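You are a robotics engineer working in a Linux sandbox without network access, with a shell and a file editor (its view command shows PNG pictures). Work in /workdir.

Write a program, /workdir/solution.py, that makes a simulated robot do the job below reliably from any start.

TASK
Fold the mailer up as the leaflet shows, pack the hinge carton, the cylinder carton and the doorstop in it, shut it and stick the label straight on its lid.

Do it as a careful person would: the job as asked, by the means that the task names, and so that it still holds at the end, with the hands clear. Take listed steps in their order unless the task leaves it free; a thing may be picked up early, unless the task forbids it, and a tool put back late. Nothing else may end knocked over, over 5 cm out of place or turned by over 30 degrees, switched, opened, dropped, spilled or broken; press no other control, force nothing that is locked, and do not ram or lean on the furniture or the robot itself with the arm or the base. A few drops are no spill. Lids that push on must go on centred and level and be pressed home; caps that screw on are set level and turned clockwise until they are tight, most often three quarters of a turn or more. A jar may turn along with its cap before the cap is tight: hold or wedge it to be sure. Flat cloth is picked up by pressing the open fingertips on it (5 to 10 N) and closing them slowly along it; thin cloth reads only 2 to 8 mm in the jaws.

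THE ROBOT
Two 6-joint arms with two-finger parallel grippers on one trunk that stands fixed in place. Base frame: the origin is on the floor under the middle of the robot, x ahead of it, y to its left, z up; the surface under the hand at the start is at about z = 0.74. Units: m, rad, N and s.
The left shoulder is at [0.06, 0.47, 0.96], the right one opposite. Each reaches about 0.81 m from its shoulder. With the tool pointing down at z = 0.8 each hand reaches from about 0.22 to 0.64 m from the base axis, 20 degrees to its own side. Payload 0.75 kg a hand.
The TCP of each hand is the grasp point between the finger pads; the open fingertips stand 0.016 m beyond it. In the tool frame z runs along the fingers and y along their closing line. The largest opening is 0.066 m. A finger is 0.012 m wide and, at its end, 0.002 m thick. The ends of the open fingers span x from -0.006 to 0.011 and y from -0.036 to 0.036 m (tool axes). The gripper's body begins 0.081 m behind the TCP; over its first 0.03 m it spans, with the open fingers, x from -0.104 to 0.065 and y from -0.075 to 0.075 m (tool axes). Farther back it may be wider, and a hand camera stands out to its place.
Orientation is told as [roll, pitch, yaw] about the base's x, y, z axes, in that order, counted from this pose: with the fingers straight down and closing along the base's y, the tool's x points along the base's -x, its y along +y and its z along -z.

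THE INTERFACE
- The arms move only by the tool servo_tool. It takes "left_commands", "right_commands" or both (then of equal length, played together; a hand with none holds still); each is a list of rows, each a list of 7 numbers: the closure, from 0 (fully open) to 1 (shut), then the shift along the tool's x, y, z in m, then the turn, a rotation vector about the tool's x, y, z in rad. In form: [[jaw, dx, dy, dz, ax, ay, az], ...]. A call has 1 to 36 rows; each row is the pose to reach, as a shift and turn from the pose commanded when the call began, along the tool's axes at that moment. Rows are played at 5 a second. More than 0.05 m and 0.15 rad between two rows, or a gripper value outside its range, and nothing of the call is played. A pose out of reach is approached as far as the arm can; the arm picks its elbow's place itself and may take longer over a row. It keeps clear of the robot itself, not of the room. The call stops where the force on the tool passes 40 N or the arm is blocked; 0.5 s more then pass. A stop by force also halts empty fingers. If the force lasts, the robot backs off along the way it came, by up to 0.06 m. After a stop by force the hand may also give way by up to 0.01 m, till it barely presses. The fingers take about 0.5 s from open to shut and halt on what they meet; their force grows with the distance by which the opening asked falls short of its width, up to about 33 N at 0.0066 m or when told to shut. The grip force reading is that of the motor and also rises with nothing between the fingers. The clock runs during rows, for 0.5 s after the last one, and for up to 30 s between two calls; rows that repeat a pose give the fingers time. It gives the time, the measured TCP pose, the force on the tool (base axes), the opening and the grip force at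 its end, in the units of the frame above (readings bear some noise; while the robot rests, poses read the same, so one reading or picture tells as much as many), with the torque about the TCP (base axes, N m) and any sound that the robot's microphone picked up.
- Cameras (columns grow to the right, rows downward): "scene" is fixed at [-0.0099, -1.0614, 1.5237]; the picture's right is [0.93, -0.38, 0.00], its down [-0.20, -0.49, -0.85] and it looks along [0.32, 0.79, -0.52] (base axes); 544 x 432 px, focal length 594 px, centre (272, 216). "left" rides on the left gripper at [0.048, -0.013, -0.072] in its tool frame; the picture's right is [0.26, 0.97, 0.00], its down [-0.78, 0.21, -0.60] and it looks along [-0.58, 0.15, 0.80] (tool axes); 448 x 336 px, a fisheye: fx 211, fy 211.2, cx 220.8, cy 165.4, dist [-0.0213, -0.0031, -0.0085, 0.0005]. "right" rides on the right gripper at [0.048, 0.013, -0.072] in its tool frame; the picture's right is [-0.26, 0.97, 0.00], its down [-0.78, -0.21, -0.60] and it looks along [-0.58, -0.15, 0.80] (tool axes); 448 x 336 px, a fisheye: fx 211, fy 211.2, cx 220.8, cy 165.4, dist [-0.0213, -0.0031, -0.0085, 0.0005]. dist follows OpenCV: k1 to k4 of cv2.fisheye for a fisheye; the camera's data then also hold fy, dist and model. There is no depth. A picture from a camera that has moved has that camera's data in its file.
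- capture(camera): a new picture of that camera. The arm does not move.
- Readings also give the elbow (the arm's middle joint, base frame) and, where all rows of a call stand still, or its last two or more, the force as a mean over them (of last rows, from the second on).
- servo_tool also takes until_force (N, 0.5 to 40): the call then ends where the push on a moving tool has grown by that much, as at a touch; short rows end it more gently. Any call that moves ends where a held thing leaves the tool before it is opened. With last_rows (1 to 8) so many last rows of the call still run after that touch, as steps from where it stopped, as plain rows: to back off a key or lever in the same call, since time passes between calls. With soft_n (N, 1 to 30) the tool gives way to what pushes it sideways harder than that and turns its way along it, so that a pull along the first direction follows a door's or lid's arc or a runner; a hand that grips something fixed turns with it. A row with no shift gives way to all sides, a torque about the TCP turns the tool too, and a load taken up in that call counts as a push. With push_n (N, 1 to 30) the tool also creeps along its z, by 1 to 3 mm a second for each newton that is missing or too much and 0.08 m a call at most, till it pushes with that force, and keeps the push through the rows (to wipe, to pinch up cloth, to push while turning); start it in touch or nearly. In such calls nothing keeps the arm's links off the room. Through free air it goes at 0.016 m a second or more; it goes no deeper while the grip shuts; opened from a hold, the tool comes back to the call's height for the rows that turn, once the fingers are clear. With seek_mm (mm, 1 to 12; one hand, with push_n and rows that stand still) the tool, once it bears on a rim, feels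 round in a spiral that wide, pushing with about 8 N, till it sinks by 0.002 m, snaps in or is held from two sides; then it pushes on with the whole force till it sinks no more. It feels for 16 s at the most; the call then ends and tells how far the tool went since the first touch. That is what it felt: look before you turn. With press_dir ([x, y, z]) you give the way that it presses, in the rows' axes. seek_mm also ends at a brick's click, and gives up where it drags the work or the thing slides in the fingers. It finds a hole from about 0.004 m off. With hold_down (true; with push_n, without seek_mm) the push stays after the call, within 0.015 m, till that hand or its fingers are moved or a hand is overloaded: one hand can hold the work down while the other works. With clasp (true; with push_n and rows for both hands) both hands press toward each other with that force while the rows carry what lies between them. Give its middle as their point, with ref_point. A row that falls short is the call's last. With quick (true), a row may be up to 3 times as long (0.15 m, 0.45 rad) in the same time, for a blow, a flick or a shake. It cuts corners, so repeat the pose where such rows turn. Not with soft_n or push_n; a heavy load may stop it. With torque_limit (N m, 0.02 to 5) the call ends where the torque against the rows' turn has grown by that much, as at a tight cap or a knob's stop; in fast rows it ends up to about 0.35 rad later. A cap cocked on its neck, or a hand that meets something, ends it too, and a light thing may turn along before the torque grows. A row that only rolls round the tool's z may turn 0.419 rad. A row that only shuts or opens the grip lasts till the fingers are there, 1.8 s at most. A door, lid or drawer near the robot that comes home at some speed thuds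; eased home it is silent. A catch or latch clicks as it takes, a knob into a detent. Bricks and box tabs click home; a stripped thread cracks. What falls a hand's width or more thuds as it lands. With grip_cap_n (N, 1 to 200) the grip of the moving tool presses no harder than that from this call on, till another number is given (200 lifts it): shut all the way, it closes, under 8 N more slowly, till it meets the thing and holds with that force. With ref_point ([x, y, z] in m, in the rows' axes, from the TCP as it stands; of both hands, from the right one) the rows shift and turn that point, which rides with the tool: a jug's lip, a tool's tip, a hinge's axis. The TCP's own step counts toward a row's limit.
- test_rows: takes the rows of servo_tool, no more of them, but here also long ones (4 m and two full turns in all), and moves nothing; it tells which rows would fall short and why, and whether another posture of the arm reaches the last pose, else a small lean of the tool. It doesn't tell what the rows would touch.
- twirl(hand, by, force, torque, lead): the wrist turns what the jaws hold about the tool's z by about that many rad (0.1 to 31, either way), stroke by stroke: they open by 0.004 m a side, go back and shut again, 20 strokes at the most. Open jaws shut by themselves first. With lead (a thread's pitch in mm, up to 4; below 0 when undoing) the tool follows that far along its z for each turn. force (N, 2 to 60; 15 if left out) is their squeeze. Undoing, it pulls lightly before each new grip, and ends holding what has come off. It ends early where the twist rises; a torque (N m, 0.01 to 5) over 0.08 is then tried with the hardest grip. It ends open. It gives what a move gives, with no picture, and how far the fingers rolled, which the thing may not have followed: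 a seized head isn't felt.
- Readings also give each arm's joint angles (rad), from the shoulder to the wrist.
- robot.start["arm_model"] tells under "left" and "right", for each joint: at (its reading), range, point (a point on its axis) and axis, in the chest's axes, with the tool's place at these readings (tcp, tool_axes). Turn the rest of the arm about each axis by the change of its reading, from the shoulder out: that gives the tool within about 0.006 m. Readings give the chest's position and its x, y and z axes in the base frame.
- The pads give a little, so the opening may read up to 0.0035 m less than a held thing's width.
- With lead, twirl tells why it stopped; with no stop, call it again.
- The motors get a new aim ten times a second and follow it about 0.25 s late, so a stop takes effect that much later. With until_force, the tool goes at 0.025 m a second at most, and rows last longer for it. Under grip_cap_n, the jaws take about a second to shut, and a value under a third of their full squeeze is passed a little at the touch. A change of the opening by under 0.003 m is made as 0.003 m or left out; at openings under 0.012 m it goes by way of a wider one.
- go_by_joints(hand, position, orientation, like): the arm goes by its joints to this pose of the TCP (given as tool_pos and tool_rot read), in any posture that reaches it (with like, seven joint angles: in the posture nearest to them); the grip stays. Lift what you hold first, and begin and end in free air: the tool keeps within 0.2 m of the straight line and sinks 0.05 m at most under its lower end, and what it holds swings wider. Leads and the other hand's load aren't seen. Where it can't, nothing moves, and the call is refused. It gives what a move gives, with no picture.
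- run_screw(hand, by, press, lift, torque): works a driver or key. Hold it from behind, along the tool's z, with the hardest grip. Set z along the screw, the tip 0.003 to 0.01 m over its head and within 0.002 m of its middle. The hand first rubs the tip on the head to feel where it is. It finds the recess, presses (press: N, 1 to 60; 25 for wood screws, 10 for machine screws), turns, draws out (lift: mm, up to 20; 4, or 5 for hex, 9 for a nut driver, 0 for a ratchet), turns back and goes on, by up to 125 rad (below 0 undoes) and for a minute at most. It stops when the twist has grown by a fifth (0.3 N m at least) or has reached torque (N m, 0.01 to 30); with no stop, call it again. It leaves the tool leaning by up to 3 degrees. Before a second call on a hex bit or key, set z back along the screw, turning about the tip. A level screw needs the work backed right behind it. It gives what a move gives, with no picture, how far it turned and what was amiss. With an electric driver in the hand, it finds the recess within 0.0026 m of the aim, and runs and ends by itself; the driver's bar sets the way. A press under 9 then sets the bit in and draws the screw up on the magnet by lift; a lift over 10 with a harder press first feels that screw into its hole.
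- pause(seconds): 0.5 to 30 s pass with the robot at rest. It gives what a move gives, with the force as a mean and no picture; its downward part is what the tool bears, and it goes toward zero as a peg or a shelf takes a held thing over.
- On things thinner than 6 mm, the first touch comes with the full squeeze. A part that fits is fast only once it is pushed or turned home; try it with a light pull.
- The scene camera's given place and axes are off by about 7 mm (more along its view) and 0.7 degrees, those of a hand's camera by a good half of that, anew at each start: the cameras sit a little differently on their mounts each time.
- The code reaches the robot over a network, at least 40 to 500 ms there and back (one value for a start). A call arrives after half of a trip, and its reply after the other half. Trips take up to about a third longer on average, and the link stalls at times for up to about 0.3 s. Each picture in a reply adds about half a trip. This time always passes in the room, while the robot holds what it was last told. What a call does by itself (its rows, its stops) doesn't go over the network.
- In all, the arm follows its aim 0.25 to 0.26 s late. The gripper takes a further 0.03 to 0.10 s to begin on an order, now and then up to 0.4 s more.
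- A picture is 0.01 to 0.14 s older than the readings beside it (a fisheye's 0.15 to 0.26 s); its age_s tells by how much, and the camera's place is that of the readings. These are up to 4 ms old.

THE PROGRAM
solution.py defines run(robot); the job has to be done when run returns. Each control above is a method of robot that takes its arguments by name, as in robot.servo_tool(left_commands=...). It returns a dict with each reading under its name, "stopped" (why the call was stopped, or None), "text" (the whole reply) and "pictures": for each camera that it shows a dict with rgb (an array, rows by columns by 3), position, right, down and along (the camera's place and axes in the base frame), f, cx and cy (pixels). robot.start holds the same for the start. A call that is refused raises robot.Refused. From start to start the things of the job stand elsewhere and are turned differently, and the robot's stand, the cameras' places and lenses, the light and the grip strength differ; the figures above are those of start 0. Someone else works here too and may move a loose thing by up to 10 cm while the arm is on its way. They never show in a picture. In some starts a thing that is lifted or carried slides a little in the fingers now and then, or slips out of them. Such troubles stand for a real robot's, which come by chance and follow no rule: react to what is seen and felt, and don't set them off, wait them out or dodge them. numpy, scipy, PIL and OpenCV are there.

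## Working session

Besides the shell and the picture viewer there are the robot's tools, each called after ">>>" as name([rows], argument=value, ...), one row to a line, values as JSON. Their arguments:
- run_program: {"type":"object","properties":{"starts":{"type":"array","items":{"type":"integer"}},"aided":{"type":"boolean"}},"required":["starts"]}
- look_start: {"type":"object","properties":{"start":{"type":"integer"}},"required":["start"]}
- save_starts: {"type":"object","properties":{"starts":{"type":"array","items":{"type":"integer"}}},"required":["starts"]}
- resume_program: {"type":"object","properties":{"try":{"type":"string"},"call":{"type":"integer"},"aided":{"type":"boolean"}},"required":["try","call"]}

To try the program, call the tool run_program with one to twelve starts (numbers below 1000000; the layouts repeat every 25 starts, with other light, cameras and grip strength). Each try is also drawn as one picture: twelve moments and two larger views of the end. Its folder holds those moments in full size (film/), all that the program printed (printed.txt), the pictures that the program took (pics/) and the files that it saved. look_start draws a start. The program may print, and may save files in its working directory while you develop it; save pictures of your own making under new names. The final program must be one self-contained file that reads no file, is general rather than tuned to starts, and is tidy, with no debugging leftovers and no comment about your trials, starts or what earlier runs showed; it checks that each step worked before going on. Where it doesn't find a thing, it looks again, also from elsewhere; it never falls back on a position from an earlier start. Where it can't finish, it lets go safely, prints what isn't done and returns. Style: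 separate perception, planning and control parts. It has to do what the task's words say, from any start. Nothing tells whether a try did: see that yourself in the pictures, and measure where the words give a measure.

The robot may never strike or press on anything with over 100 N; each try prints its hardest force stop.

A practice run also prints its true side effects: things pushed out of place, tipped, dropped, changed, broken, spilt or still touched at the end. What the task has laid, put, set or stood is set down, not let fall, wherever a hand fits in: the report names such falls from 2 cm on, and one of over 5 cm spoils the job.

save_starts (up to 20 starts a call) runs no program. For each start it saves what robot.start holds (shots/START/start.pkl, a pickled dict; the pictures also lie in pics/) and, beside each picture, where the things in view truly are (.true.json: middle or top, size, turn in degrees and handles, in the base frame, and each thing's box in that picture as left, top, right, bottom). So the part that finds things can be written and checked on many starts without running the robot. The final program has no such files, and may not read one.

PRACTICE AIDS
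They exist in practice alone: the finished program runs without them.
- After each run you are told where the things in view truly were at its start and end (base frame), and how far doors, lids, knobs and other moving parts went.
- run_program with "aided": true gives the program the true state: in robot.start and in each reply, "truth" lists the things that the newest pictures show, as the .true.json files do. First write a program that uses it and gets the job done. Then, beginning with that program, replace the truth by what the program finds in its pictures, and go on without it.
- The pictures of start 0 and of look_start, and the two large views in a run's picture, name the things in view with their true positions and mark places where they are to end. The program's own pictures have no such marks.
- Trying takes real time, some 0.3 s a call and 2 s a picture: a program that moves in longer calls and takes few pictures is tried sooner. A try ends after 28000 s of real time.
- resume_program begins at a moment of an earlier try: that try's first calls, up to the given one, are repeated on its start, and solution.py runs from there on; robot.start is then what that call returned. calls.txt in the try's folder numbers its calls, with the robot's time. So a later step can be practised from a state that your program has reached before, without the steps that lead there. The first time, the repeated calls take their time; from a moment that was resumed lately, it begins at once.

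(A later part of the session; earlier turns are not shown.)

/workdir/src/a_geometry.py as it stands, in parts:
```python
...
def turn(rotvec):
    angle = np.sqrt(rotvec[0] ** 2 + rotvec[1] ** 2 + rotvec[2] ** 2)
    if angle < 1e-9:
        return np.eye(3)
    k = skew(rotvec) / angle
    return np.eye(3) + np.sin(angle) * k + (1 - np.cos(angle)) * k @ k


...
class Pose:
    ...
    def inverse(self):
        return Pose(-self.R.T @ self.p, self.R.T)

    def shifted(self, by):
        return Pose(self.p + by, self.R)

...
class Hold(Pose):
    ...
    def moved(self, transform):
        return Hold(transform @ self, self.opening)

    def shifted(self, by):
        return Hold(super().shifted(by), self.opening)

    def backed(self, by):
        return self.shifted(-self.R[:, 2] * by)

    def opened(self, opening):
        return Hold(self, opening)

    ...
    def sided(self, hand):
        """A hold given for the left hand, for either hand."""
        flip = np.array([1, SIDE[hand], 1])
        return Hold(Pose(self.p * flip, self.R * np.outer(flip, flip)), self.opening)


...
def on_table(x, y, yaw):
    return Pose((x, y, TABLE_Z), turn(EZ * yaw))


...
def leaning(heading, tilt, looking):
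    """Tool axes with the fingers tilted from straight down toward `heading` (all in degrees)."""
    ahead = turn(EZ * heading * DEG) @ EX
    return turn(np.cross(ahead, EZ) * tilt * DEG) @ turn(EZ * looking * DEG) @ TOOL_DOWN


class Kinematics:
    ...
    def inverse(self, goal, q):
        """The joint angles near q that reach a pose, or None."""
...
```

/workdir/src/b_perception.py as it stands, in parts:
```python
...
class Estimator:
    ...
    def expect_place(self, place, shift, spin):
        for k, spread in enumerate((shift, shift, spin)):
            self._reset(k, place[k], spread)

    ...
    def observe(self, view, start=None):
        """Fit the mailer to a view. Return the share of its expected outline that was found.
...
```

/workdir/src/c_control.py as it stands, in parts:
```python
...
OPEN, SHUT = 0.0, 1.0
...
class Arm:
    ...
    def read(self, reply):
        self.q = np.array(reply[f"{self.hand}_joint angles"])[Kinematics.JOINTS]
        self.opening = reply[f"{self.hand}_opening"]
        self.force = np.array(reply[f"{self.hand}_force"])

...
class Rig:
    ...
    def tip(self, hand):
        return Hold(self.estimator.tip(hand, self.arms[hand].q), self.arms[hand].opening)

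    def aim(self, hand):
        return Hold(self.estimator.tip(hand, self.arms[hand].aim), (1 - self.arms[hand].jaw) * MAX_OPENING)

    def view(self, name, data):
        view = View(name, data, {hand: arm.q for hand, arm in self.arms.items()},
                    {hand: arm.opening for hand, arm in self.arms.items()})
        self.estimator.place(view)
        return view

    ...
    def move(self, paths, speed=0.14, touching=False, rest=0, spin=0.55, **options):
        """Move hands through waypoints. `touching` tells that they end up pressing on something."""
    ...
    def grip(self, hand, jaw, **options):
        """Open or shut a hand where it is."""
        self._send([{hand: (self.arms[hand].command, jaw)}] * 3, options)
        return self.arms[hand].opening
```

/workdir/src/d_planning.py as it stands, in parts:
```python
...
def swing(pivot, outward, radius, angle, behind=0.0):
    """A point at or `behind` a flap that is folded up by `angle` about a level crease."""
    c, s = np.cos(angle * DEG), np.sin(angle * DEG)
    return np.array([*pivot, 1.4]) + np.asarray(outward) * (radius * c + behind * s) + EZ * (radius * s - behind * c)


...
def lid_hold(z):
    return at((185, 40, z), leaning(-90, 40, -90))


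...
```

>>> resume_program(try="007_start21", call=16, aided=true)

```text
start 21: the program crashed; ended at 108 s after 67 calls; force stops 0; side effects: order box right back ear is still touched; picture: runs/019_start21/film.png
truly, at the start (base frame, m): mailer middle [0.353, -0.014, 0.741], turned -85.0 degrees; hinge carton middle [0.369, 0.321, 0.749], turned 62.0 degrees; mailer inside top [0.357, -0.014, 0.743], turned -85.0 degrees; cylinder carton middle [0.471, 0.327, 0.75], turned -37.0 degrees; doorstop middle [0.607, 0.208, 0.75], turned -28.0 degrees; label middle [0.446, -0.392, 0.815], turned -84.0 degrees; mailer right outer wall middle [0.365, -0.149, 0.741], turned to 0.0 degrees (shut 90.0, open 0.0); mailer right front ear middle [0.272, -0.149, 0.741], turned to -0.0 degrees (shut 90.0, open 0.0); mailer right wall top middle [0.368, -0.184, 0.741], turned to 0.0 degrees (shut 90.0, open 0.0); mailer front wall middle [0.26, -0.023, 0.741], turned to 0.0 degrees (shut 90.0, open 0.0); mailer right back ear middle [0.455, -0.133, 0.741], turned to 0.0 degrees (shut 90.0, open 0.0); mailer right inner wall middle [0.371, -0.218, 0.741], turned to 0.0 degrees (shut 90.0, open 0.0); mailer back wall middle [0.445, -0.006, 0.741], turned to -0.0 degrees (shut 90.0, open 0.0); mailer left outer wall middle [0.341, 0.12, 0.741], turned to 0.0 degrees (shut 90.0, open 0.0); mailer left front ear middle [0.25, 0.104, 0.741], turned to -0.0 degrees (shut 90.0, open 0.0); mailer right lid wing middle [0.547, -0.113, 0.741], turned to 0.0 degrees (shut 90.0, open 0.0)
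truly, at the end (base frame, m): mailer middle [0.36, -0.014, 0.742], turned -84.0 degrees; hinge carton middle [0.369, 0.321, 0.749], turned 62.0 degrees; cylinder carton middle [0.471, 0.327, 0.75], turned -37.0 degrees; doorstop middle [0.607, 0.208, 0.75], turned -28.0 degrees; label middle [0.446, -0.392, 0.815], turned -84.0 degrees; mailer right back ear middle [0.463, -0.129, 0.753], turned to 25.0 degrees (shut 90.0, open 0.0); mailer right lid wing middle [0.556, -0.111, 0.742], turned to 0.1 degrees (shut 90.0, open 0.0); mailer right outer wall middle [0.373, -0.148, 0.742], turned to 0.0 degrees (shut 90.0, open 0.0); mailer right wall top middle [0.376, -0.183, 0.742], turned to 0.0 degrees (shut 90.0, open 0.0); mailer back wall middle [0.453, -0.005, 0.741], turned to -0.0 degrees (shut 90.0, open 0.0); mailer right inner wall middle [0.38, -0.217, 0.742], turned to 0.0 degrees (shut 90.0, open 0.0); mailer lid middle [0.543, 0.004, 0.742], turned to 0.1 degrees (shut 90.0, open 0.0); mailer left inner wall middle [0.34, 0.189, 0.746], turned to 9.1 degrees (shut 90.0, open 0.0); mailer left wall top middle [0.343, 0.155, 0.742], turned to -0.1 degrees (shut 90.0, open 0.0); mailer right front ear middle [0.281, -0.148, 0.749], turned to 15.3 degrees (shut 90.0, open 0.0); mailer left outer wall middle [0.347, 0.121, 0.742], turned to -0.0 degrees (shut 90.0, open 0.0)
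truly, parts that move: mailer right outer wall turns from 90 (shut) to 0 (open) degrees: 0 at the start, 0 to 0 on the way, 0 at the end; mailer right front ear turns from 90 (shut) to 0 (open) degrees: -0 at the start, -0 to 26.7 on the way, 15.3 at the end; mailer right wall top turns from 90 (shut) to 0 (open) degrees: 0 at the start, 0 to 0 on the way, 0 at the end; mailer front wall turns from 90 (shut) to 0 (open) degrees: 0 at the start, 0 to 0 on the way, 0 at the end; mailer right back ear turns from 90 (shut) to 0 (open) degrees: 0 at the start, 0 to 25 on the way, 25 at the end; mailer right inner wall turns from 90 (shut) to 0 (open) degrees: 0 at the start, 0 to 0 on the way, 0 at the end; mailer back wall turns from 90 (shut) to 0 (open) degrees: -0 at the start, -0 to -0 on the way, -0 at the end; mailer left outer wall turns from 90 (shut) to 0 (open) degrees: 0 at the start, 0 to 0 on the way, -0 at the end
.5 [ -80.8 -148.7   10.3] [-80.8 -84.9   4.7] o64.0 Fz14
20 now 17.2 [ -80.  -146.5   19.3] [-80.  -84.7   4.5] o63.6 Fz15
30 now 26.7 [ -80.7 -143.    28.5] [-80.5 -85.5   5. ] o62.1 Fz15
45 now 15.3 [ -82.2 -126.7   32.2] [-81.8 -89.2   5.6] o46.0 Fz6
after mailer [0.358, -0.012, 0.742] 5.0 t0 Rfront ear=15 Lfront ear=5
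see left 0.91 [365.4  -8.6   5. ]  | TRUE mailer [0.358, -0.012, 0.742] 5.0 t0 Lfront ear=5 Rfront ear=15
left inner cap 3 edge [  0.6 235.9   1.2] [  1.8 170.6   9.9]
pressed [  3.4 226.7   2. ] [  3.8 161.4   3.7] [-6.6 10.2 14.8]
shut 0.0646 [  3.8 226.    2. ] [  4.  161.4   3.3]
10 now 5.3 [  3.8 225.    9.8] [  4.  161.    3.3] o64.4 Fz13
20 now 9.7 [  3.3 222.9  20.1] [  3.5 160.8   3.8] o64.2 Fz13
30 now 14.4 [  3.5 219.   30. ] [  3.7 160.5   4.1] o64.0 Fz12
45 now 9.1 [  1.9 204.6  34.1] [  2.1 166.8   4.1] o48.3 Fz5
after mailer [0.361, -0.024, 0.742] 4.0 t0 Linner=9 Lfront ear=5 Rfront ear=15
see right 0.92 [370.8 -17.3   5. ]  | TRUE mailer [0.361, -0.024, 0.742] 4.0 t0 Linner=9 Rfront ear=15
right back ear cap 1.5 edge [  87.1 -154.8    0.3] [ 87.2 -89.6   9.5]
pressed [  89.1 -152.1    1.4] [ 89.4 -86.4   2.9] [-10.8 -11.1   8.1]
shut 0.0566 [  91.4 -145.9    2. ] [ 91.6 -89.3   3.3]
10 now 8.0 [  90.5 -146.2    9. ] [ 91.1 -90.2   3.8] o56.2 Fz7
20 now 16.2 [  89.4 -143.9   16.4] [ 90.1 -89.4   3.2] o56.0 Fz7
30 now 25.0 [  90.3 -139.9   26.1] [ 91.  -91.4   5.9] o52.6 Fz8
Traceback (most recent call last):
  File "solution.py", line 28, in run
    trial(rig,x,'right','back ear',86,100,155.4,1.5,top=35)
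    ~~~~~^^^^^^^^^^^^^^^^^^^^^^^^^^^^^^^^^^^^^^^^^^^^^^^^^^
  File "solution.py", line 17, in trial
    x.go(h,[key(b,press,0) for b in (a-5,a)],speed=.05,spin=.3,touching=True); rig.robot.capture(camera=h)
    ~~~~^^^^^^^^^^^^^^^^^^^^^^^^^^^^^^^^^^^^^^^^^^^^^^^^^^^^^^^^^^^^^^^^^^^^^
  File "/workdir/dev/harness.py", line 68, in go
    r=s.rig.move({h:[s.W(h,k) for k in keys]},**kw)
  File "/workdir/src/c_control.py", line 162, in move
    return self.play(tracks, rest, **options)
           ~~~~~~~~~^^^^^^^^^^^^^^^^^^^^^^^^^
  File "/workdir/src/c_control.py", line 122, in play
    raise Setback(f"the {hand} arm cannot reach {np.round(track[-1].p, 3)}")
sol.Setback: the right arm cannot reach [ 0.5 -0.1  0.7]
```

```bash
cd /workdir/runs && cut -c1-200 019_start21/printed.txt | head -20
```

```text
see left 0.78 [356.7 -10.9   5.6]  | TRUE mailer [0.353, -0.014, 0.741] 5.0 t0 
left front ear cap 3 edge [-84.7 158.2   1.2] [-84.   92.8   9.5]
pressed [-82.6 148.7   2.1] [-82.4  83.3   4.1] [-4.4 11.5 12.7]
shut 0.065 [-81.8 147.6   2.2] [-81.8  82.6   3.8]
10 now 7.4 [-82.2 147.    9.1] [-82.1  82.4   3.8] o64.8 Fz12
20 now 17.6 [-82.8 145.2  18.5] [-82.8  82.8   3.4] o64.2 Fz11
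30 now 5.1 [-83.3 132.8  22.3] [-83.   89.    4.5] o47.3 Fz4
45 now 5.1 [-86.1 117.4  18.9] [-86.1 103.2   8.7] o17.5 Fz2
after mailer [0.356, -0.028, 0.742] 5.0 t0 Lfront ear=5
see right 0.80 [357.1 -18.6   5.7]  | TRUE mailer [0.356, -0.028, 0.742] 5.0 t0 Lfront ear=5
right front ear cap 7 edge [ -86.  -162.6    1.4] [-84.4 -97.    9.5]
pressed [ -81.4 -150.7    2.1] [-81.3 -85.5   3.8] [ -4.4 -11.7  15.8]
shut 0.0642 [ -81.1 -148.9    2.5] [-81.2 -84.8   4.2]
10 now 7.5 [ -80.8 -148.7   10.3] [-80.8 -84.9   4.7] o64.0 Fz14
20 now 17.2 [ -80.  -146.5   19.3] [-80.  -84.7   4.5] o63.6 Fz15
30 now 26.7 [ -80.7 -143.    28.5] [-80.5 -85.5   5. ] o62.1 Fz15
45 now 15.3 [ -82.2 -126.7   32.2] [-81.8 -89.2   5.6] o46.0 Fz6
after mailer [0.358, -0.012, 0.742] 5.0 t0 Rfront ear=15 Lfront ear=5
see left 0.91 [365.4  -8.6   5. ]  | TRUE mailer [0.358, -0.012, 0.742] 5.0 t0 Lfront ear=5 Rfront ear=15
left inner cap 3 edge [  0.6 235.9   1.2] [  1.8 170.6   9.9]
```

```bash
cd /workdir && cat > solution.py <<'EOF'
import sys; sys.path.insert(0,'/workdir/dev')
from harness import *
def trial(rig,x,h,name,pivot,out,L,look,cap,press=8,top=45,**kw):
    out=np.array(out,float); head=np.arctan2(-out[1],-out[0])/DEG; P=np.array([*pivot,0.])
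    def hold(r,z,t,op=66): return at(P+out*r+EZ*z,leaning(head,t,look),op,f)
    f=int(np.sign(leaning(head,0,look)[:,1]@out))
    x.go(h,[hold(L+12,80,8)]); x.see(h,slide=.003)
    x.go(h,[hold(L+8,8,8)],speed=.08)
    x.go(h,[hold(L+5,-1.5,8),hold(L-2,-1.5,8)],speed=.02,touching=True); print(name,'cap',cap,'edge',x.at(h,f),x.at(h,-f))
    inner=P+out*(L-66)+EZ*2.8
    def key(a,down,op=None):
        o=swing(pivot,out,L,a,1.4); d=o-inner; t=-np.arctan2(d[2],d@out)/DEG
        k=at(inner-EZ*down,leaning(head,t,look),np.linalg.norm(d),-f)
        return k if op is None else k.opened(op)
    x.go(h,[key(2,press,.066)],speed=.03,touching=True); print('pressed',x.at(h,f),x.at(h,-f),rig.arms[h].force)
    rig.grip(h,SHUT,grip_cap_n=cap); print('shut',rig.arms[h].opening,x.at(h,f),x.at(h,-f))
    x.go(h,[key(b,press,0) for b in np.linspace(10,top,5)],speed=.2,spin=.7,touching=True,**kw)
    print(x.at(h,f),x.at(h,-f),f'o{rig.arms[h].opening*1e3:.1f} Fz{rig.arms[h].force[2]:.0f}'); x.ang('top')
    rig.grip(h,OPEN,grip_cap_n=200)
    k=key(top,0,.066); x.go(h,[k.backed(.02),hold(L+12,90,0)]); x.ang('after')
    x.go(h,[at((0,230,130),leaning(0,0,0))])
def two(rig,x,L,R,tilt,pre,top=50):
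    pt=lambda rad,a,low=0:at(swing((195,92),EY,rad,a)-EZ*low,leaning(-90,tilt,0),finger=1)
    rig.move({R:[x.W(R,lid_hold(70))],L:[x.W(L,pt(67,0,-75))]})
    x.go(R,[lid_hold(11)]); x.go(R,[lid_hold(-4)],speed=.03,touching=True); x.see(L,slide=.003)
    x.go(L,[pt(67,0,-25),pt(64,0,-5)],speed=.08); x.go(L,[pt(57,0,2.5),pt(53-pre,0,3)],speed=.02,touching=True); print('tilt',tilt,'pre',pre,x.at(L,1))
    x.go(L,[pt(53-pre,a) for a in np.linspace(10,top,5)],speed=.08,touching=True); print(x.at(L,1)); x.ang('top')
    x.go(L,[pt(70,top)]); x.go(R,[lid_hold(60)]); x.ang('after')
    rig.move({h:[x.W(h,at((0,230,130),leaning(0,0,0)))] for h in HANDS})
def run(robot):
    rig=restore(robot,'007','cal'); x=X(rig)
    two(rig,x,'left','right',20,5)
    two(rig,x,'right','left',10,5)
    trial(rig,x,'left','front ear',(-86,100),EY,55.4,0,3)
    trial(rig,x,'right','inner',(0,173.3),EY,59.3,0,5)
    trial(rig,x,'left','front',(-61.5,55),-EX,63,-90,5)
EOF
```

```text
(no output)
```

>>> resume_program(try="007_start21", call=16, aided=true)

```text
start 21: the program crashed; ended at 39 s after 12 calls; force stops 0; side effects: none; picture: runs/020_start21/film.png
truly, at the start (base frame, m): mailer middle [0.353, -0.014, 0.741], turned -85.0 degrees; hinge carton middle [0.369, 0.321, 0.749], turned 62.0 degrees; mailer inside top [0.357, -0.014, 0.743], turned -85.0 degrees; cylinder carton middle [0.471, 0.327, 0.75], turned -37.0 degrees; doorstop middle [0.607, 0.208, 0.75], turned -28.0 degrees; label middle [0.446, -0.392, 0.815], turned -84.0 degrees; mailer right outer wall middle [0.365, -0.149, 0.741], turned to 0.0 degrees (shut 90.0, open 0.0); mailer right front ear middle [0.272, -0.149, 0.741], turned to -0.0 degrees (shut 90.0, open 0.0); mailer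 right wall top middle [0.368, -0.184, 0.741], turned to 0.0 degrees (shut 90.0, open 0.0); mailer front wall middle [0.26, -0.023, 0.741], turned to 0.0 degrees (shut 90.0, open 0.0); mailer right back ear middle [0.455, -0.133, 0.741], turned to 0.0 degrees (shut 90.0, open 0.0); mailer right inner wall middle [0.371, -0.218, 0.741], turned to 0.0 degrees (shut 90.0, open 0.0); mailer back wall middle [0.445, -0.006, 0.741], turned to -0.0 degrees (shut 90.0, open 0.0); mailer left outer wall middle [0.341, 0.12, 0.741], turned to 0.0 degrees (shut 90.0, open 0.0); mailer left front ear middle [0.25, 0.104, 0.741], turned to -0.0 degrees (shut 90.0, open 0.0); mailer right lid wing middle [0.547, -0.113, 0.741], turned to 0.0 degrees (shut 90.0, open 0.0)
truly, at the end (base frame, m): mailer middle [0.356, -0.011, 0.742], turned -85.0 degrees; hinge carton middle [0.369, 0.321, 0.749], turned 62.0 degrees; mailer inside top [0.36, -0.011, 0.743], turned -85.0 degrees; cylinder carton middle [0.471, 0.327, 0.75], turned -37.0 degrees; doorstop middle [0.607, 0.208, 0.75], turned -28.0 degrees; label middle [0.446, -0.392, 0.815], turned -84.0 degrees; mailer left inner wall middle [0.339, 0.193, 0.742], turned to -0.0 degrees (shut 90.0, open 0.0); mailer right inner wall middle [0.372, -0.214, 0.742], turned to -0.0 degrees (shut 90.0, open 0.0); mailer left wall top middle [0.342, 0.158, 0.742], turned to -0.0 degrees (shut 90.0, open 0.0); mailer right wall top middle [0.369, -0.18, 0.742], turned to -0.0 degrees (shut 90.0, open 0.0); mailer left outer wall middle [0.345, 0.124, 0.742], turned to 0.0 degrees (shut 90.0, open 0.0); mailer right outer wall middle [0.366, -0.145, 0.742], turned to 0.0 degrees (shut 90.0, open 0.0); mailer right back ear middle [0.457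, -0.131, 0.742], turned to 0.0 degrees (shut 90.0, open 0.0); mailer left front ear middle [0.254, 0.109, 0.742], turned to 0.0 degrees (shut 90.0, open 0.0); mailer left back ear middle [0.437, 0.123, 0.742], turned to 0.0 degrees (shut 90.0, open 0.0); mailer right front ear middle [0.274, -0.145, 0.742], turned to 0.0 degrees (shut 90.0, open 0.0)
truly, parts that move: mailer right outer wall turns from 90 (shut) to 0 (open) degrees: 0 at the start, 0 to 0 on the way, 0 at the end; mailer right front ear turns from 90 (shut) to 0 (open) degrees: -0 at the start, -0 to -0 on the way, 0 at the end; mailer right wall top turns from 90 (shut) to 0 (open) degrees: 0 at the start, 0 to 0 on the way, -0 at the end; mailer front wall turns from 90 (shut) to 0 (open) degrees: 0 at the start, 0 to 0 on the way, 0 at the end; mailer right back ear turns from 90 (shut) to 0 (open) degrees: 0 at the start, 0 to 0 on the way, 0 at the end; mailer right inner wall turns from 90 (shut) to 0 (open) degrees: 0 at the start, 0 to 0 on the way, -0 at the end; mailer back wall turns from 90 (shut) to 0 (open) degrees: -0 at the start, -0 to -0 on the way, -0 at the end; mailer left outer wall turns from 90 (shut) to 0 (open) degrees: 0 at the start, 0 to 0 on the way, 0 at the end
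see left 0.86 [359.4  -7.8   5.8]  | TRUE mailer [0.355, -0.012, 0.742] 5.0 t0 
tilt 20 pre 5 [197.9 144.5   0.9]
[193.4 124.2  30.8]
top mailer [0.357, -0.01, 0.742] 5.0 t0 
after mailer [0.356, -0.011, 0.742] 5.0 t0 
Traceback (most recent call last):
  File "solution.py", line 33, in run
    two(rig,x,'right','left',10,5)
    ~~~^^^^^^^^^^^^^^^^^^^^^^^^^^^
  File "solution.py", line 24, in two
    rig.move({R:[x.W(R,lid_hold(70))],L:[x.W(L,pt(67,0,-75))]})
    ~~~~~~~~^^^^^^^^^^^^^^^^^^^^^^^^^^^^^^^^^^^^^^^^^^^^^^^^^^^
  File "/workdir/src/c_control.py", line 162, in move
    return self.play(tracks, rest, **options)
           ~~~~~~~~~^^^^^^^^^^^^^^^^^^^^^^^^^
  File "/workdir/src/c_control.py", line 122, in play
    raise Setback(f"the {hand} arm cannot reach {np.round(track[-1].p, 3)}")
sol.Setback: the right arm cannot reach [ 0.6 -0.1  0.8]
```

```bash
cd /workdir && python - <<'EOF'
s=open('solution.py').read()
s=s.replace("""    two(rig,x,'left','right',20,5)
    two(rig,x,'right','left',10,5)
""","""    rig.move({h:[x.W(h,at((0,230,130),leaning(0,0,0)))] for h in HANDS})
""")
s+="    trial(rig,x,'left','back ear',(86,100),EY,55.4,0,5,top=32)\n"
s=s.replace("    name=f'{h} {name}'\n","")
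open('solution.py','w').write(s)
EOF
```

```text
(no output)
```

>>> resume_program(try="007_start21", call=16, aided=true)

```text
start 21: the program crashed; ended at 96 s after 43 calls; force stops 0; side effects: order box back is still touched; order box left back ear is still touched; picture: runs/021_start21/film.png
truly, at the start (base frame, m): mailer middle [0.353, -0.014, 0.741], turned -85.0 degrees; hinge carton middle [0.369, 0.321, 0.749], turned 62.0 degrees; mailer inside top [0.357, -0.014, 0.743], turned -85.0 degrees; cylinder carton middle [0.471, 0.327, 0.75], turned -37.0 degrees; doorstop middle [0.607, 0.208, 0.75], turned -28.0 degrees; label middle [0.446, -0.392, 0.815], turned -84.0 degrees; mailer right outer wall middle [0.365, -0.149, 0.741], turned to 0.0 degrees (shut 90.0, open 0.0); mailer right front ear middle [0.272, -0.149, 0.741], turned to -0.0 degrees (shut 90.0, open 0.0); mailer right wall top middle [0.368, -0.184, 0.741], turned to 0.0 degrees (shut 90.0, open 0.0); mailer front wall middle [0.26, -0.023, 0.741], turned to 0.0 degrees (shut 90.0, open 0.0); mailer right back ear middle [0.455, -0.133, 0.741], turned to 0.0 degrees (shut 90.0, open 0.0); mailer right inner wall middle [0.371, -0.218, 0.741], turned to 0.0 degrees (shut 90.0, open 0.0); mailer back wall middle [0.445, -0.006, 0.741], turned to -0.0 degrees (shut 90.0, open 0.0); mailer left outer wall middle [0.341, 0.12, 0.741], turned to 0.0 degrees (shut 90.0, open 0.0); mailer left front ear middle [0.25, 0.104, 0.741], turned to -0.0 degrees (shut 90.0, open 0.0); mailer right lid wing middle [0.547, -0.113, 0.741], turned to 0.0 degrees (shut 90.0, open 0.0)
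truly, at the end (base frame, m): mailer middle [0.364, -0.026, 0.742], turned -85.0 degrees; hinge carton middle [0.369, 0.321, 0.749], turned 62.0 degrees; mailer inside top [0.368, -0.026, 0.743], turned -85.0 degrees; cylinder carton middle [0.471, 0.327, 0.75], turned -37.0 degrees; doorstop middle [0.607, 0.208, 0.75], turned -28.0 degrees; label middle [0.446, -0.392, 0.815], turned -84.0 degrees; mailer left back ear middle [0.445, 0.108, 0.742], turned to 1.0 degrees (shut 90.0, open 0.0); mailer left lid wing middle [0.539, 0.104, 0.742], turned to 0.0 degrees (shut 90.0, open 0.0); mailer left outer wall middle [0.353, 0.108, 0.742], turned to 0.0 degrees (shut 90.0, open 0.0); mailer left wall top middle [0.35, 0.143, 0.742], turned to -0.0 degrees (shut 90.0, open 0.0); mailer left inner wall middle [0.347, 0.177, 0.742], turned to 0.0 degrees (shut 90.0, open 0.0); mailer back wall middle [0.457, -0.019, 0.741], turned to -0.0 degrees (shut 90.0, open 0.0); mailer right inner wall middle [0.38, -0.23, 0.746], turned to 8.3 degrees (shut 90.0, open 0.0); mailer lid middle [0.548, -0.011, 0.742], turned to 0.0 degrees (shut 90.0, open 0.0); mailer right wall top middle [0.378, -0.196, 0.742], turned to 0.1 degrees (shut 90.0, open 0.0); mailer right outer wall middle [0.375, -0.161, 0.742], turned to -0.0 degrees (shut 90.0, open 0.0)
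truly, parts that move: mailer right outer wall turns from 90 (shut) to 0 (open) degrees: 0 at the start, 0 to 0.1 on the way, -0 at the end; mailer right front ear turns from 90 (shut) to 0 (open) degrees: -0 at the start, -0 to 0.1 on the way, 0.1 at the end; mailer right wall top turns from 90 (shut) to 0 (open) degrees: 0 at the start, 0 to 11.9 on the way, 0.1 at the end; mailer front wall turns from 90 (shut) to 0 (open) degrees: 0 at the start, 0 to 0.7 on the way, 0 at the end; mailer right back ear turns from 90 (shut) to 0 (open) degrees: 0 at the start, 0 to 0 on the way, 0 at the end; mailer right inner wall turns from 90 (shut) to 0 (open) degrees: 0 at the start, 0 to 29.7 on the way, 8.3 at the end; mailer back wall turns from 90 (shut) to 0 (open) degrees: -0 at the start, -0.1 to -0 on the way, -0 at the end; mailer left outer wall turns from 90 (shut) to 0 (open) degrees: 0 at the start, 0 to 0 on the way, 0 at the end
56, -0.025, 0.742] 6.0 t0 Lfront ear=8
see right 0.86 [360.8 -18.6   5.9]  | TRUE mailer [0.356, -0.025, 0.742] 6.0 t0 Lfront ear=8
inner cap 5 edge [   0.9 -236.6    0.9] [   1.8 -171.3   10. ]
pressed [   3.7 -231.4    2.3] [   3.8 -166.     3.8] [-8.5 -8.6 14.5]
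shut 0.0648 [   4.8 -229.7    2.6] [   4.7 -165.     4.2]
[   4.8 -214.7   44.3] [   5.1 -164.6    5.3] o63.5 Fz14
top mailer [0.357, -0.021, 0.741] 6.0 t0 Rinner=30 Rtop=12 Lfront ear=8
after mailer [0.356, -0.019, 0.742] 6.0 t0 Rinner=8 Lfront ear=8
see left 0.80 [359.2 -18.    5.6]  | TRUE mailer [0.356, -0.019, 0.742] 6.0 t0 Lfront ear=8 Rinner=8
  [45] left hand out of reach, approached as far as the arm can: row 3 (row 3: the arm would meet the robot's body; short by 0.004 m and 0.0 rad)
STOP out of reach
front cap 5 edge [-131.    54.3   10.9] [-65.8  54.   20.4]
pressed [-124.    49.3    2.6] [-58.5  50.1   3.6] [-8.1 10.8 12.2]
shut 0.0612 [-121.6   48.7    2.4] [-60.4  49.3   3.2]
[-90.   53.2  24.7] [-68.5  53.2   6. ] o28.5 Fz2
top mailer [0.355, -0.019, 0.742] 6.0 t0 front=1 Lfront ear=8 Rinner=8
after mailer [0.363, -0.022, 0.742] 6.0 t0 Lfront ear=8 Rinner=8
see left 0.91 [369.3 -19.9   5.8]  | TRUE mailer [0.363, -0.022, 0.742] 6.0 t0 Rinner=8 Lfront ear=8
back ear cap 5 edge [ 87.4 156.1   0.7] [88.2 90.9 10. ]
pressed [ 89.  153.9   0.9] [89.8 88.3  3.4] [-9.8  9.9 10.5]
shut 0.0638 [ 90.6 152.2   1.4] [91.2 88.4  3.2]
Traceback (most recent call last):
  File "solution.py", line 36, in run
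    trial(rig,x,'left','back ear',(86,100),EY,55.4,0,5,top=32)
    ~~~~~^^^^^^^^^^^^^^^^^^^^^^^^^^^^^^^^^^^^^^^^^^^^^^^^^^^^^
  File "solution.py", line 17, in trial
    x.go(h,[key(b,press,0) for b in np.linspace(10,top,5)],speed=.2,spin=.7,touching=True,**kw)
    ~~~~^^^^^^^^^^^^^^^^^^^^^^^^^^^^^^^^^^^^^^^^^^^^^^^^^^^^^^^^^^^^^^^^^^^^^^^^^^^^^^^^^^^^^^^
  File "/workdir/dev/harness.py", line 68, in go
    r=s.rig.move({h:[s.W(h,k) for k in keys]},**kw)
  File "/workdir/src/c_control.py", line 162, in move
    return self.play(tracks, rest, **options)
           ~~~~~~~~~^^^^^^^^^^^^^^^^^^^^^^^^^
  File "/workdir/src/c_control.py", line 122, in play
    raise Setback(f"the {hand} arm cannot reach {np.round(track[-1].p, 3)}")
sol.Setback: the left arm cannot reach [0.4 0.1 0.7]
```

```bash
cd /workdir/runs && cut -c1-200 021_start21/printed.txt | head -8; cat 021_start21/calls.txt | sed -n 17,32p | cut -c1-200
```

```text
see left 0.80 [354.6 -14.4   5.7]  | TRUE mailer [0.353, -0.014, 0.741] 5.0 t0 
front ear cap 3 edge [-84.9 156.1   1.1] [-84.5  90.8   9.8]
pressed [-83.4 152.3   2.1] [-83.4  86.5   4.1] [-5.1 11.3 13. ]
shut 0.0655 [-83.2 150.7   2. ] [-83.3  85.3   3.6]
[-83.6 131.6  35.2] [-83.3  87.8   5. ] o53.2 Fz8
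top mailer [0.355, -0.022, 0.742] 5.0 t0 Lfront ear=8
after mailer [0.356, -0.025, 0.742] 6.0 t0 Lfront ear=8
see right 0.86 [360.8 -18.6   5.9]  | TRUE mailer [0.356, -0.025, 0.742] 6.0 t0 Lfront ear=8
17 23.8 s servo_tool
18 25.4 s servo_tool
19 25.5 s capture
20 27.2 s servo_tool
21 28.7 s servo_tool
22 29.8 s servo_tool
23 35.7 s servo_tool
24 37.3 s servo_tool
25 37.4 s capture
26 38.8 s servo_tool
27 40.9 s servo_tool
28 41.0 s capture
29 42.8 s servo_tool
30 43.7 s servo_tool
31 43.8 s capture
32 45.5 s servo_tool
```

```bash
cd /workdir
cat > solution.py <<'EOF'
import sys; sys.path.insert(0,'/workdir/dev')
from harness import *
def trial(rig,x,h,name,pivot,out,L,look,cap,press=9,top=40,fwd=0,a0=-1):
    out=np.array(out,float); head=np.arctan2(-out[1],-out[0])/DEG; P=np.array([*pivot,0.])
    def axes(t): return turn(np.cross(-out,EZ)*t*DEG)@leaning(0,fwd,look)
    low=lambda t:EZ*5*np.sin(fwd*DEG)
    def hold(r,z,t,op=66): return at(P+out*r+EZ*z+low(t),axes(t),op,f)
    f=int(np.sign(leaning(head,0,look)[:,1]@out))
    x.go(h,[hold(L+12,80,8)]); x.see(h,slide=.003)
    x.go(h,[hold(L+8,8,8)],speed=.08)
    x.go(h,[hold(L+5,-1.5,7),hold(L-1,-1.5,7)],speed=.02,touching=True); print(name,'cap',cap,'edge',x.at(h,f),x.at(h,-f))
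    inner=P+out*(L-65)+EZ*2.8
    def key(a,down,op=None):
        o=swing(pivot,out,L+1,a,1.4); d=o-inner; t=-np.arctan2(d[2],d@out)/DEG
        k=at(inner-EZ*down+low(t),axes(t),np.linalg.norm(d),-f)
        return k if op is None else k.opened(op)
    x.go(h,[key(a0,press,.066)],speed=.03,touching=True); print('pressed',x.at(h,f),x.at(h,-f),rig.arms[h].force)
    rig.grip(h,SHUT,grip_cap_n=cap); print('shut',rig.arms[h].opening,x.at(h,f),x.at(h,-f))
    x.go(h,[key(b,press,0) for b in np.linspace(5,top,6)],speed=.2,spin=.4,touching=True)
    print(x.at(h,f),x.at(h,-f),f'o{rig.arms[h].opening*1e3:.1f} Fz{rig.arms[h].force[2]:.0f}'); x.ang('top')
    rig.grip(h,OPEN,grip_cap_n=200)
    k=key(top,0,.066); x.go(h,[k.backed(.02),hold(L+12,90,0)]); x.ang('after')
def drag(rig,x,h,tilt,press,by,op=66):
    k=lambda z,d=(0,0):at((d[0],40+d[1],z),leaning(-90,tilt,-90),op)
    x.go(h,[k(70)]); x.see(h,slide=.01); x.go(h,[k(10)]); x.go(h,[k(3-press)],speed=.03,touching=True); a=x.at(h); x.ang('before')
    x.go(h,[k(3-press,by)],speed=.04,touching=True); print('drag',tilt,press,x.at(h)-a,rig.arms[h].force); x.go(h,[k(60,by)]); x.ang('dragged')
    x.see(h,slide=.015)
def run(robot):
    rig=restore(robot,'007','cal'); x=X(rig)
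    home=lambda:rig.move({h:[x.W(h,at((0,230,130),leaning(0,0,0)))] for h in HANDS})
    for job in (lambda:drag(rig,x,'left',0,12,(-20,0)),lambda:drag(rig,x,'left',25,12,(0,20)),
                lambda:trial(rig,x,'left','wing',(195,92),EY,53,0,8,fwd=30,top=35),
                lambda:trial(rig,x,'left','front ear',(-86,100),EY,55.4,0,8),
                lambda:trial(rig,x,'right','front ear',(-86,100),EY,55.4,0,200),
                lambda:trial(rig,x,'left','back ear',(86,100),EY,55.4,0,4,fwd=20)):
        home()
        try: job()
        except Setback as e:
            print(e); rig.grip('left',OPEN,grip_cap_n=200); rig.move({h:[rig.aim(h).shifted(EZ*.05)] for h in HANDS})
EOF
```

```text
(no output)
```

>>> resume_program(try="007_start21", call=16, aided=true)

```text
start 21: the program ran to its end; ended at 123 s after 68 calls; force stops 1, the hardest at 40 N; side effects: none; picture: runs/022_start21/film.png
truly, at the start (base frame, m): mailer middle [0.353, -0.014, 0.741], turned -85.0 degrees; hinge carton middle [0.369, 0.321, 0.749], turned 62.0 degrees; mailer inside top [0.357, -0.014, 0.743], turned -85.0 degrees; cylinder carton middle [0.471, 0.327, 0.75], turned -37.0 degrees; doorstop middle [0.607, 0.208, 0.75], turned -28.0 degrees; label middle [0.446, -0.392, 0.815], turned -84.0 degrees; mailer right outer wall middle [0.365, -0.149, 0.741], turned to 0.0 degrees (shut 90.0, open 0.0); mailer right front ear middle [0.272, -0.149, 0.741], turned to -0.0 degrees (shut 90.0, open 0.0); mailer right wall top middle [0.368, -0.184, 0.741], turned to 0.0 degrees (shut 90.0, open 0.0); mailer front wall middle [0.26, -0.023, 0.741], turned to 0.0 degrees (shut 90.0, open 0.0); mailer right back ear middle [0.455, -0.133, 0.741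], turned to 0.0 degrees (shut 90.0, open 0.0); mailer right inner wall middle [0.371, -0.218, 0.741], turned to 0.0 degrees (shut 90.0, open 0.0); mailer back wall middle [0.445, -0.006, 0.741], turned to -0.0 degrees (shut 90.0, open 0.0); mailer left outer wall middle [0.341, 0.12, 0.741], turned to 0.0 degrees (shut 90.0, open 0.0); mailer left front ear middle [0.25, 0.104, 0.741], turned to -0.0 degrees (shut 90.0, open 0.0); mailer right lid wing middle [0.547, -0.113, 0.741], turned to 0.0 degrees (shut 90.0, open 0.0)
truly, at the end (base frame, m): mailer middle [0.355, 0.005, 0.742], turned -92.0 degrees; hinge carton middle [0.369, 0.321, 0.749], turned 62.0 degrees; mailer inside top [0.359, 0.005, 0.743], turned -92.0 degrees; cylinder carton middle [0.471, 0.327, 0.75], turned -37.0 degrees; doorstop middle [0.607, 0.208, 0.75], turned -28.0 degrees; label middle [0.446, -0.392, 0.815], turned -84.0 degrees; mailer left back ear middle [0.45, 0.13, 0.742], turned to 0.1 degrees (shut 90.0, open 0.0); mailer left outer wall middle [0.359, 0.14, 0.742], turned to 0.0 degrees (shut 90.0, open 0.0); mailer left wall top middle [0.36, 0.175, 0.742], turned to -0.0 degrees (shut 90.0, open 0.0); mailer left inner wall middle [0.361, 0.209, 0.742], turned to 0.0 degrees (shut 90.0, open 0.0); mailer back wall middle [0.448, 0.002, 0.742], turned to 0.0 degrees (shut 90.0, open 0.0); mailer left lid wing middle [0.544, 0.115, 0.742], turned to 0.1 degrees (shut 90.0, open 0.0); mailer right inner wall middle [0.349, -0.199, 0.742], turned to 0.0 degrees (shut 90.0, open 0.0); mailer right wall top middle [0.35, -0.165, 0.742], turned to 0.0 degrees (shut 90.0, open 0.0); mailer left front ear middle [0.267, 0.135, 0.742], turned to 0.0 degrees (shut 90.0, open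 0.0); mailer lid middle [0.539, 0.0, 0.741], turned to -0.0 degrees (shut 90.0, open 0.0)
truly, parts that move: mailer right outer wall turns from 90 (shut) to 0 (open) degrees: 0 at the start, 0 to 0.1 on the way, 0 at the end; mailer right front ear turns from 90 (shut) to 0 (open) degrees: -0 at the start, -0 to 0.2 on the way, -0 at the end; mailer right wall top turns from 90 (shut) to 0 (open) degrees: 0 at the start, 0 to 0 on the way, 0 at the end; mailer front wall turns from 90 (shut) to 0 (open) degrees: 0 at the start, 0 to 0 on the way, -0 at the end; mailer right back ear turns from 90 (shut) to 0 (open) degrees: 0 at the start, 0 to 0.1 on the way, 0.1 at the end; mailer right inner wall turns from 90 (shut) to 0 (open) degrees: 0 at the start, 0 to 0 on the way, 0 at the end; mailer back wall turns from 90 (shut) to 0 (open) degrees: -0 at the start, -0 to 0.1 on the way, 0 at the end; mailer left outer wall turns from 90 (shut) to 0 (open) degrees: 0 at the start, 0 to 0 on the way, 0 at the end
t 0.85 [356.5 -12.5   4.7]  | TRUE mailer [0.353, -0.014, 0.741] 5.0 t0 
before mailer [0.353, -0.015, 0.741] 5.0 t0 
drag 0 12 [-11.   -0.5   0.5] [ 9.3 -8.3  4.2]
dragged mailer [0.343, -0.016, 0.741] 6.0 t0 
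see left 0.88 [347.  -12.3   6.4]  | TRUE mailer [0.343, -0.016, 0.741] 6.0 t0 
see left 0.78 [346.4 -14.9   5.9]  | TRUE mailer [0.343, -0.016, 0.741] 6.0 t0 
before mailer [0.345, -0.019, 0.741] 6.0 t0 
drag 25 12 [ 1.  14.7  0.5] [ 4.8 -9.3  3.1]
dragged mailer [0.343, -0.005, 0.742] 5.0 t0 
see left 0.78 [348.9  -0.4   5.5]  | TRUE mailer [0.343, -0.005, 0.742] 5.0 t0 
see left 0.94 [351.7  -1.8   5.3]  | TRUE mailer [0.343, -0.005, 0.742] 5.0 t0 
wing cap 8 edge [196.2 144.8   2.8] [196.8  79.4  11. ]
pressed [196.4 143.9   2.2] [196.7  78.1   6.2] [-13.1  11.4  13.5]
shut 0.0424 [200.  132.5   3.1] [200.   90.1   5.6]
[195.4 118.6  18.1] [195.4  95.9   6.8] o25.3 Fz2
top mailer [0.342, -0.011, 0.742] 3.0 t0 
after mailer [0.342, -0.018, 0.742] 1.0 t0 
see left 0.15 [351.7  -1.8   5.3]  | TRUE mailer [0.342, -0.018, 0.742] 1.0 t0 
front ear cap 8 edge [-85.4 159.6   1.2] [-84.9  94.1   8.6]
pressed [-85.  159.2   0.9] [-84.4  93.4   4.4] [-10.3  20.6  27.5]
shut 0.0655 [-84.7 159.1   1.4] [-84.1  93.6   4.6]
[-84.5 129.6  23. ] [-84.4  99.3   4.6] o35.5 Fz4
top mailer [0.341, -0.018, 0.742] 0.0 t0 
after mailer [0.345, -0.029, 0.742] 1.0 t0 
see right 0.74 [345.6 -19.7   1.2]  | TRUE mailer [0.345, -0.029, 0.742] 1.0 t0 
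front ear cap 200 edge [ -84.7 -160.4    2.1] [-84.2 -94.9   9.3]
  [66] stopped in row 2 (right hand): the force on the tool passed its limit at 40 N (the readings are from after the stop); the commanded pose is now the measured one
STOP stopped in row 2 (right hand): the force on the tool passed its limit at 40 N (the readings are from after the stop); the commanded pose is now the measured one
pressed [ -85.2 -160.5    1.3] [-84.6 -94.7   5.1] [1.8 2.2 7.6]
shut 0.0 [ -83.9 -127.     4.4] [ -83.9 -127.     4.4]
[ -84.6 -115.3   16.3] [ -84.6 -115.3   16.3] o0.0 Fz3
top mailer [0.346, 0.01, 0.742] 0.0 t0 
after mailer [0.348, 0.018, 0.742] -1.0 t0 
see left 0.06 [345.6 -19.7   1.2]  | TRUE mailer [0.348, 0.018, 0.742] -1.0 t0 
back ear cap 4 edge [ 90.8 155.1   4.3] [90.9 89.6 11.8]
pressed [ 92.4 152.7   4.7] [92.1 86.9  9. ] [-11.7  13.4  23.8]
shut 0.0638 [ 92.6 151.3   4.6] [92.3 87.6  8.3]
[ 87.3 126.5  22.7] [87.4 97.3  4.5] o34.4 Fz9
top mailer [0.353, 0.013, 0.742] -2.0 t0 
after mailer [0.355, 0.005, 0.742] -2.0 t0
```

```bash
cd /workdir/runs && cut -c1-170 $(ls -d 0* | tail -1)/printed.txt | head -30
```

```text
see left 0.85 [356.5 -12.5   4.7]  | TRUE mailer [0.353, -0.014, 0.741] 5.0 t0 
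before mailer [0.353, -0.015, 0.741] 5.0 t0 
drag 0 12 [-11.   -0.5   0.5] [ 9.3 -8.3  4.2]
dragged mailer [0.343, -0.016, 0.741] 6.0 t0 
see left 0.88 [347.  -12.3   6.4]  | TRUE mailer [0.343, -0.016, 0.741] 6.0 t0 
see left 0.78 [346.4 -14.9   5.9]  | TRUE mailer [0.343, -0.016, 0.741] 6.0 t0 
before mailer [0.345, -0.019, 0.741] 6.0 t0 
drag 25 12 [ 1.  14.7  0.5] [ 4.8 -9.3  3.1]
dragged mailer [0.343, -0.005, 0.742] 5.0 t0 
see left 0.78 [348.9  -0.4   5.5]  | TRUE mailer [0.343, -0.005, 0.742] 5.0 t0 
see left 0.94 [351.7  -1.8   5.3]  | TRUE mailer [0.343, -0.005, 0.742] 5.0 t0 
wing cap 8 edge [196.2 144.8   2.8] [196.8  79.4  11. ]
pressed [196.4 143.9   2.2] [196.7  78.1   6.2] [-13.1  11.4  13.5]
shut 0.0424 [200.  132.5   3.1] [200.   90.1   5.6]
[195.4 118.6  18.1] [195.4  95.9   6.8] o25.3 Fz2
top mailer [0.342, -0.011, 0.742] 3.0 t0 
after mailer [0.342, -0.018, 0.742] 1.0 t0 
see left 0.15 [351.7  -1.8   5.3]  | TRUE mailer [0.342, -0.018, 0.742] 1.0 t0 
front ear cap 8 edge [-85.4 159.6   1.2] [-84.9  94.1   8.6]
pressed [-85.  159.2   0.9] [-84.4  93.4   4.4] [-10.3  20.6  27.5]
shut 0.0655 [-84.7 159.1   1.4] [-84.1  93.6   4.6]
[-84.5 129.6  23. ] [-84.4  99.3   4.6] o35.5 Fz4
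top mailer [0.341, -0.018, 0.742] 0.0 t0 
after mailer [0.345, -0.029, 0.742] 1.0 t0 
see right 0.74 [345.6 -19.7   1.2]  | TRUE mailer [0.345, -0.029, 0.742] 1.0 t0 
front ear cap 200 edge [ -84.7 -160.4    2.1] [-84.2 -94.9   9.3]
  [66] stopped in row 2 (right hand): the force on the tool passed its limit at 40 N (the readings are from after the stop); the commanded pose is now the measured one
STOP stopped in row 2 (right hand): the force on the tool passed its limit at 40 N (the readings are from after the stop); the commanded pose is now the measured one
pressed [ -85.2 -160.5    1.3] [-84.6 -94.7   5.1] [1.8 2.2 7.6]
shut 0.0 [ -83.9 -127.     4.4] [ -83.9 -127.     4.4]
```

```bash
cd /workdir
python - <<'EOF'
s=open('src/c_control.py').read()
s=s.replace('''    def view(self, name, data):''','''    def pressing(self, hand, hold, newtons):
        """The hold to aim at so that fingertips which touch at `hold` press down with a force."""
        lever = np.linalg.norm((hold.p - self.arms[hand].kinematics.points[1])[:2])
        return hold.shifted(-EZ * newtons * lever ** 2 / 0.32 * MM)

    def view(self, name, data):''')
open('src/c_control.py','w').write(s)
s=open('dev/harness.py').read()
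s=s.replace('''    def shot(s,label''','''    def push(s,h,keys,n,**kw):
        r=s.rig.move({h:[s.rig.pressing(h,s.W(h,k),n) for k in keys]},touching=True,**kw)
        if r: print('STOP',r)
    def shot(s,label''')
s=s.replace("sh=s.est.observe(v); m=","sh=(s.est.observe_flat if flat else s.est.observe)(v); m=").replace("slide=.003):","slide=.003,flat=False):").replace("slide*8","min(slide*8,.06)")
open('dev/harness.py','w').write(s)
EOF
cat > solution.py <<'EOF'
import sys; sys.path.insert(0,'/workdir/dev')
from harness import *
def trial(rig,x,h,name,pivot,out,L,look,cap,press=11,top=40,a0=0,spin=.4):
    out=np.array(out,float); head=np.arctan2(-out[1],-out[0])/DEG; P=np.array([*pivot,0.])
    axes=lambda t:leaning(head,t,look)
    def hold(r,z,t,op=66): return at(P+out*r+EZ*z,axes(t),op,f)
    f=int(np.sign(leaning(head,0,look)[:,1]@out))
    x.go(h,[hold(L+12,80,8)]); x.see(h,slide=.01,flat=True)
    x.go(h,[hold(L+8,8,8)],speed=.08)
    x.go(h,[hold(L+5,-1,7),hold(L-1,-1,7)],speed=.02,touching=True); print(name,'cap',cap,'a0',a0,'edge',x.at(h,f),x.at(h,-f))
    inner=P+out*(L-65)+EZ*2.8
    def key(a,op):
        o=swing(pivot,out,L+1,a,1.4); d=o-inner; t=-np.arctan2(d[2],d@out)/DEG
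        return at(inner,axes(t),np.linalg.norm(d),-f).opened(op)
    x.push(h,[key(a0,.066)],press,speed=.03); print('pressed',x.at(h,f),x.at(h,-f),rig.arms[h].force)
    rig.grip(h,SHUT,grip_cap_n=cap); print('shut',rig.arms[h].opening,x.at(h,f),x.at(h,-f))
    x.push(h,[key(b,0) for b in np.linspace(5,top,6)],press,speed=.2,spin=spin)
    print(x.at(h,f),x.at(h,-f),f'o{rig.arms[h].opening*1e3:.1f} Fz{rig.arms[h].force[2]:.0f}'); x.ang('top')
    rig.grip(h,OPEN,grip_cap_n=200)
    x.go(h,[key(top,.066).backed(.02),hold(L+12,90,0)]); x.ang('after')
def drag(rig,x,h,goal):
    k=lambda z:at((0,40,z),leaning(0,0,-45))
    x.go(h,[k(80)]); x.see(h,slide=.01,flat=True); x.go(h,[k(10)]); x.push(h,[k(2.8)],12,speed=.03)
    G=on_table(*goal); rig.move({h:[rig.pressing(h,k(2.8).sided(h).moved(G),12)]},speed=.06,touching=True)
    now=rig.tip(h)@k(2.8).sided(h).inverse(); x.est.expect_place([*now.p[:2],np.arctan2(now.R[1,0],now.R[0,0])],.005,.05); print(x.est.x[:3]*[1e3,1e3,57.3])
    x.go(h,[k(80)]); x.see(h,slide=.01,flat=True)
def run(robot):
    rig=restore(robot,'007','cal'); x=X(rig)
    home=lambda:rig.move({h:[x.W(h,at((40,230,130),leaning(0,0,0)))] for h in HANDS})
    for k,job in enumerate((lambda:drag(rig,x,'left',(.295,0.01,12*DEG)),
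                lambda:trial(rig,x,'left','wing',(190,92),EY,53,0,3,top=35),
                lambda:trial(rig,x,'left','back ear',(86,100),EY,55.4,0,3,a0=-1),
                lambda:trial(rig,x,'right','front ear',(-86,100),EY,55.4,0,3,a0=0,spin=.2),
                lambda:trial(rig,x,'right','back ear',(86,100),EY,55.4,0,2,a0=1,top=35))):
        home()
        if k in(1,2): save(rig,rig,f'j{k}')
        try: job()
        except Setback as e:
            print(e)
            for h in HANDS: rig.grip(h,OPEN,grip_cap_n=200)
            rig.move({h:[rig.aim(h).shifted(EZ*.05)] for h in HANDS})
EOF
```

```text
(no output)
```

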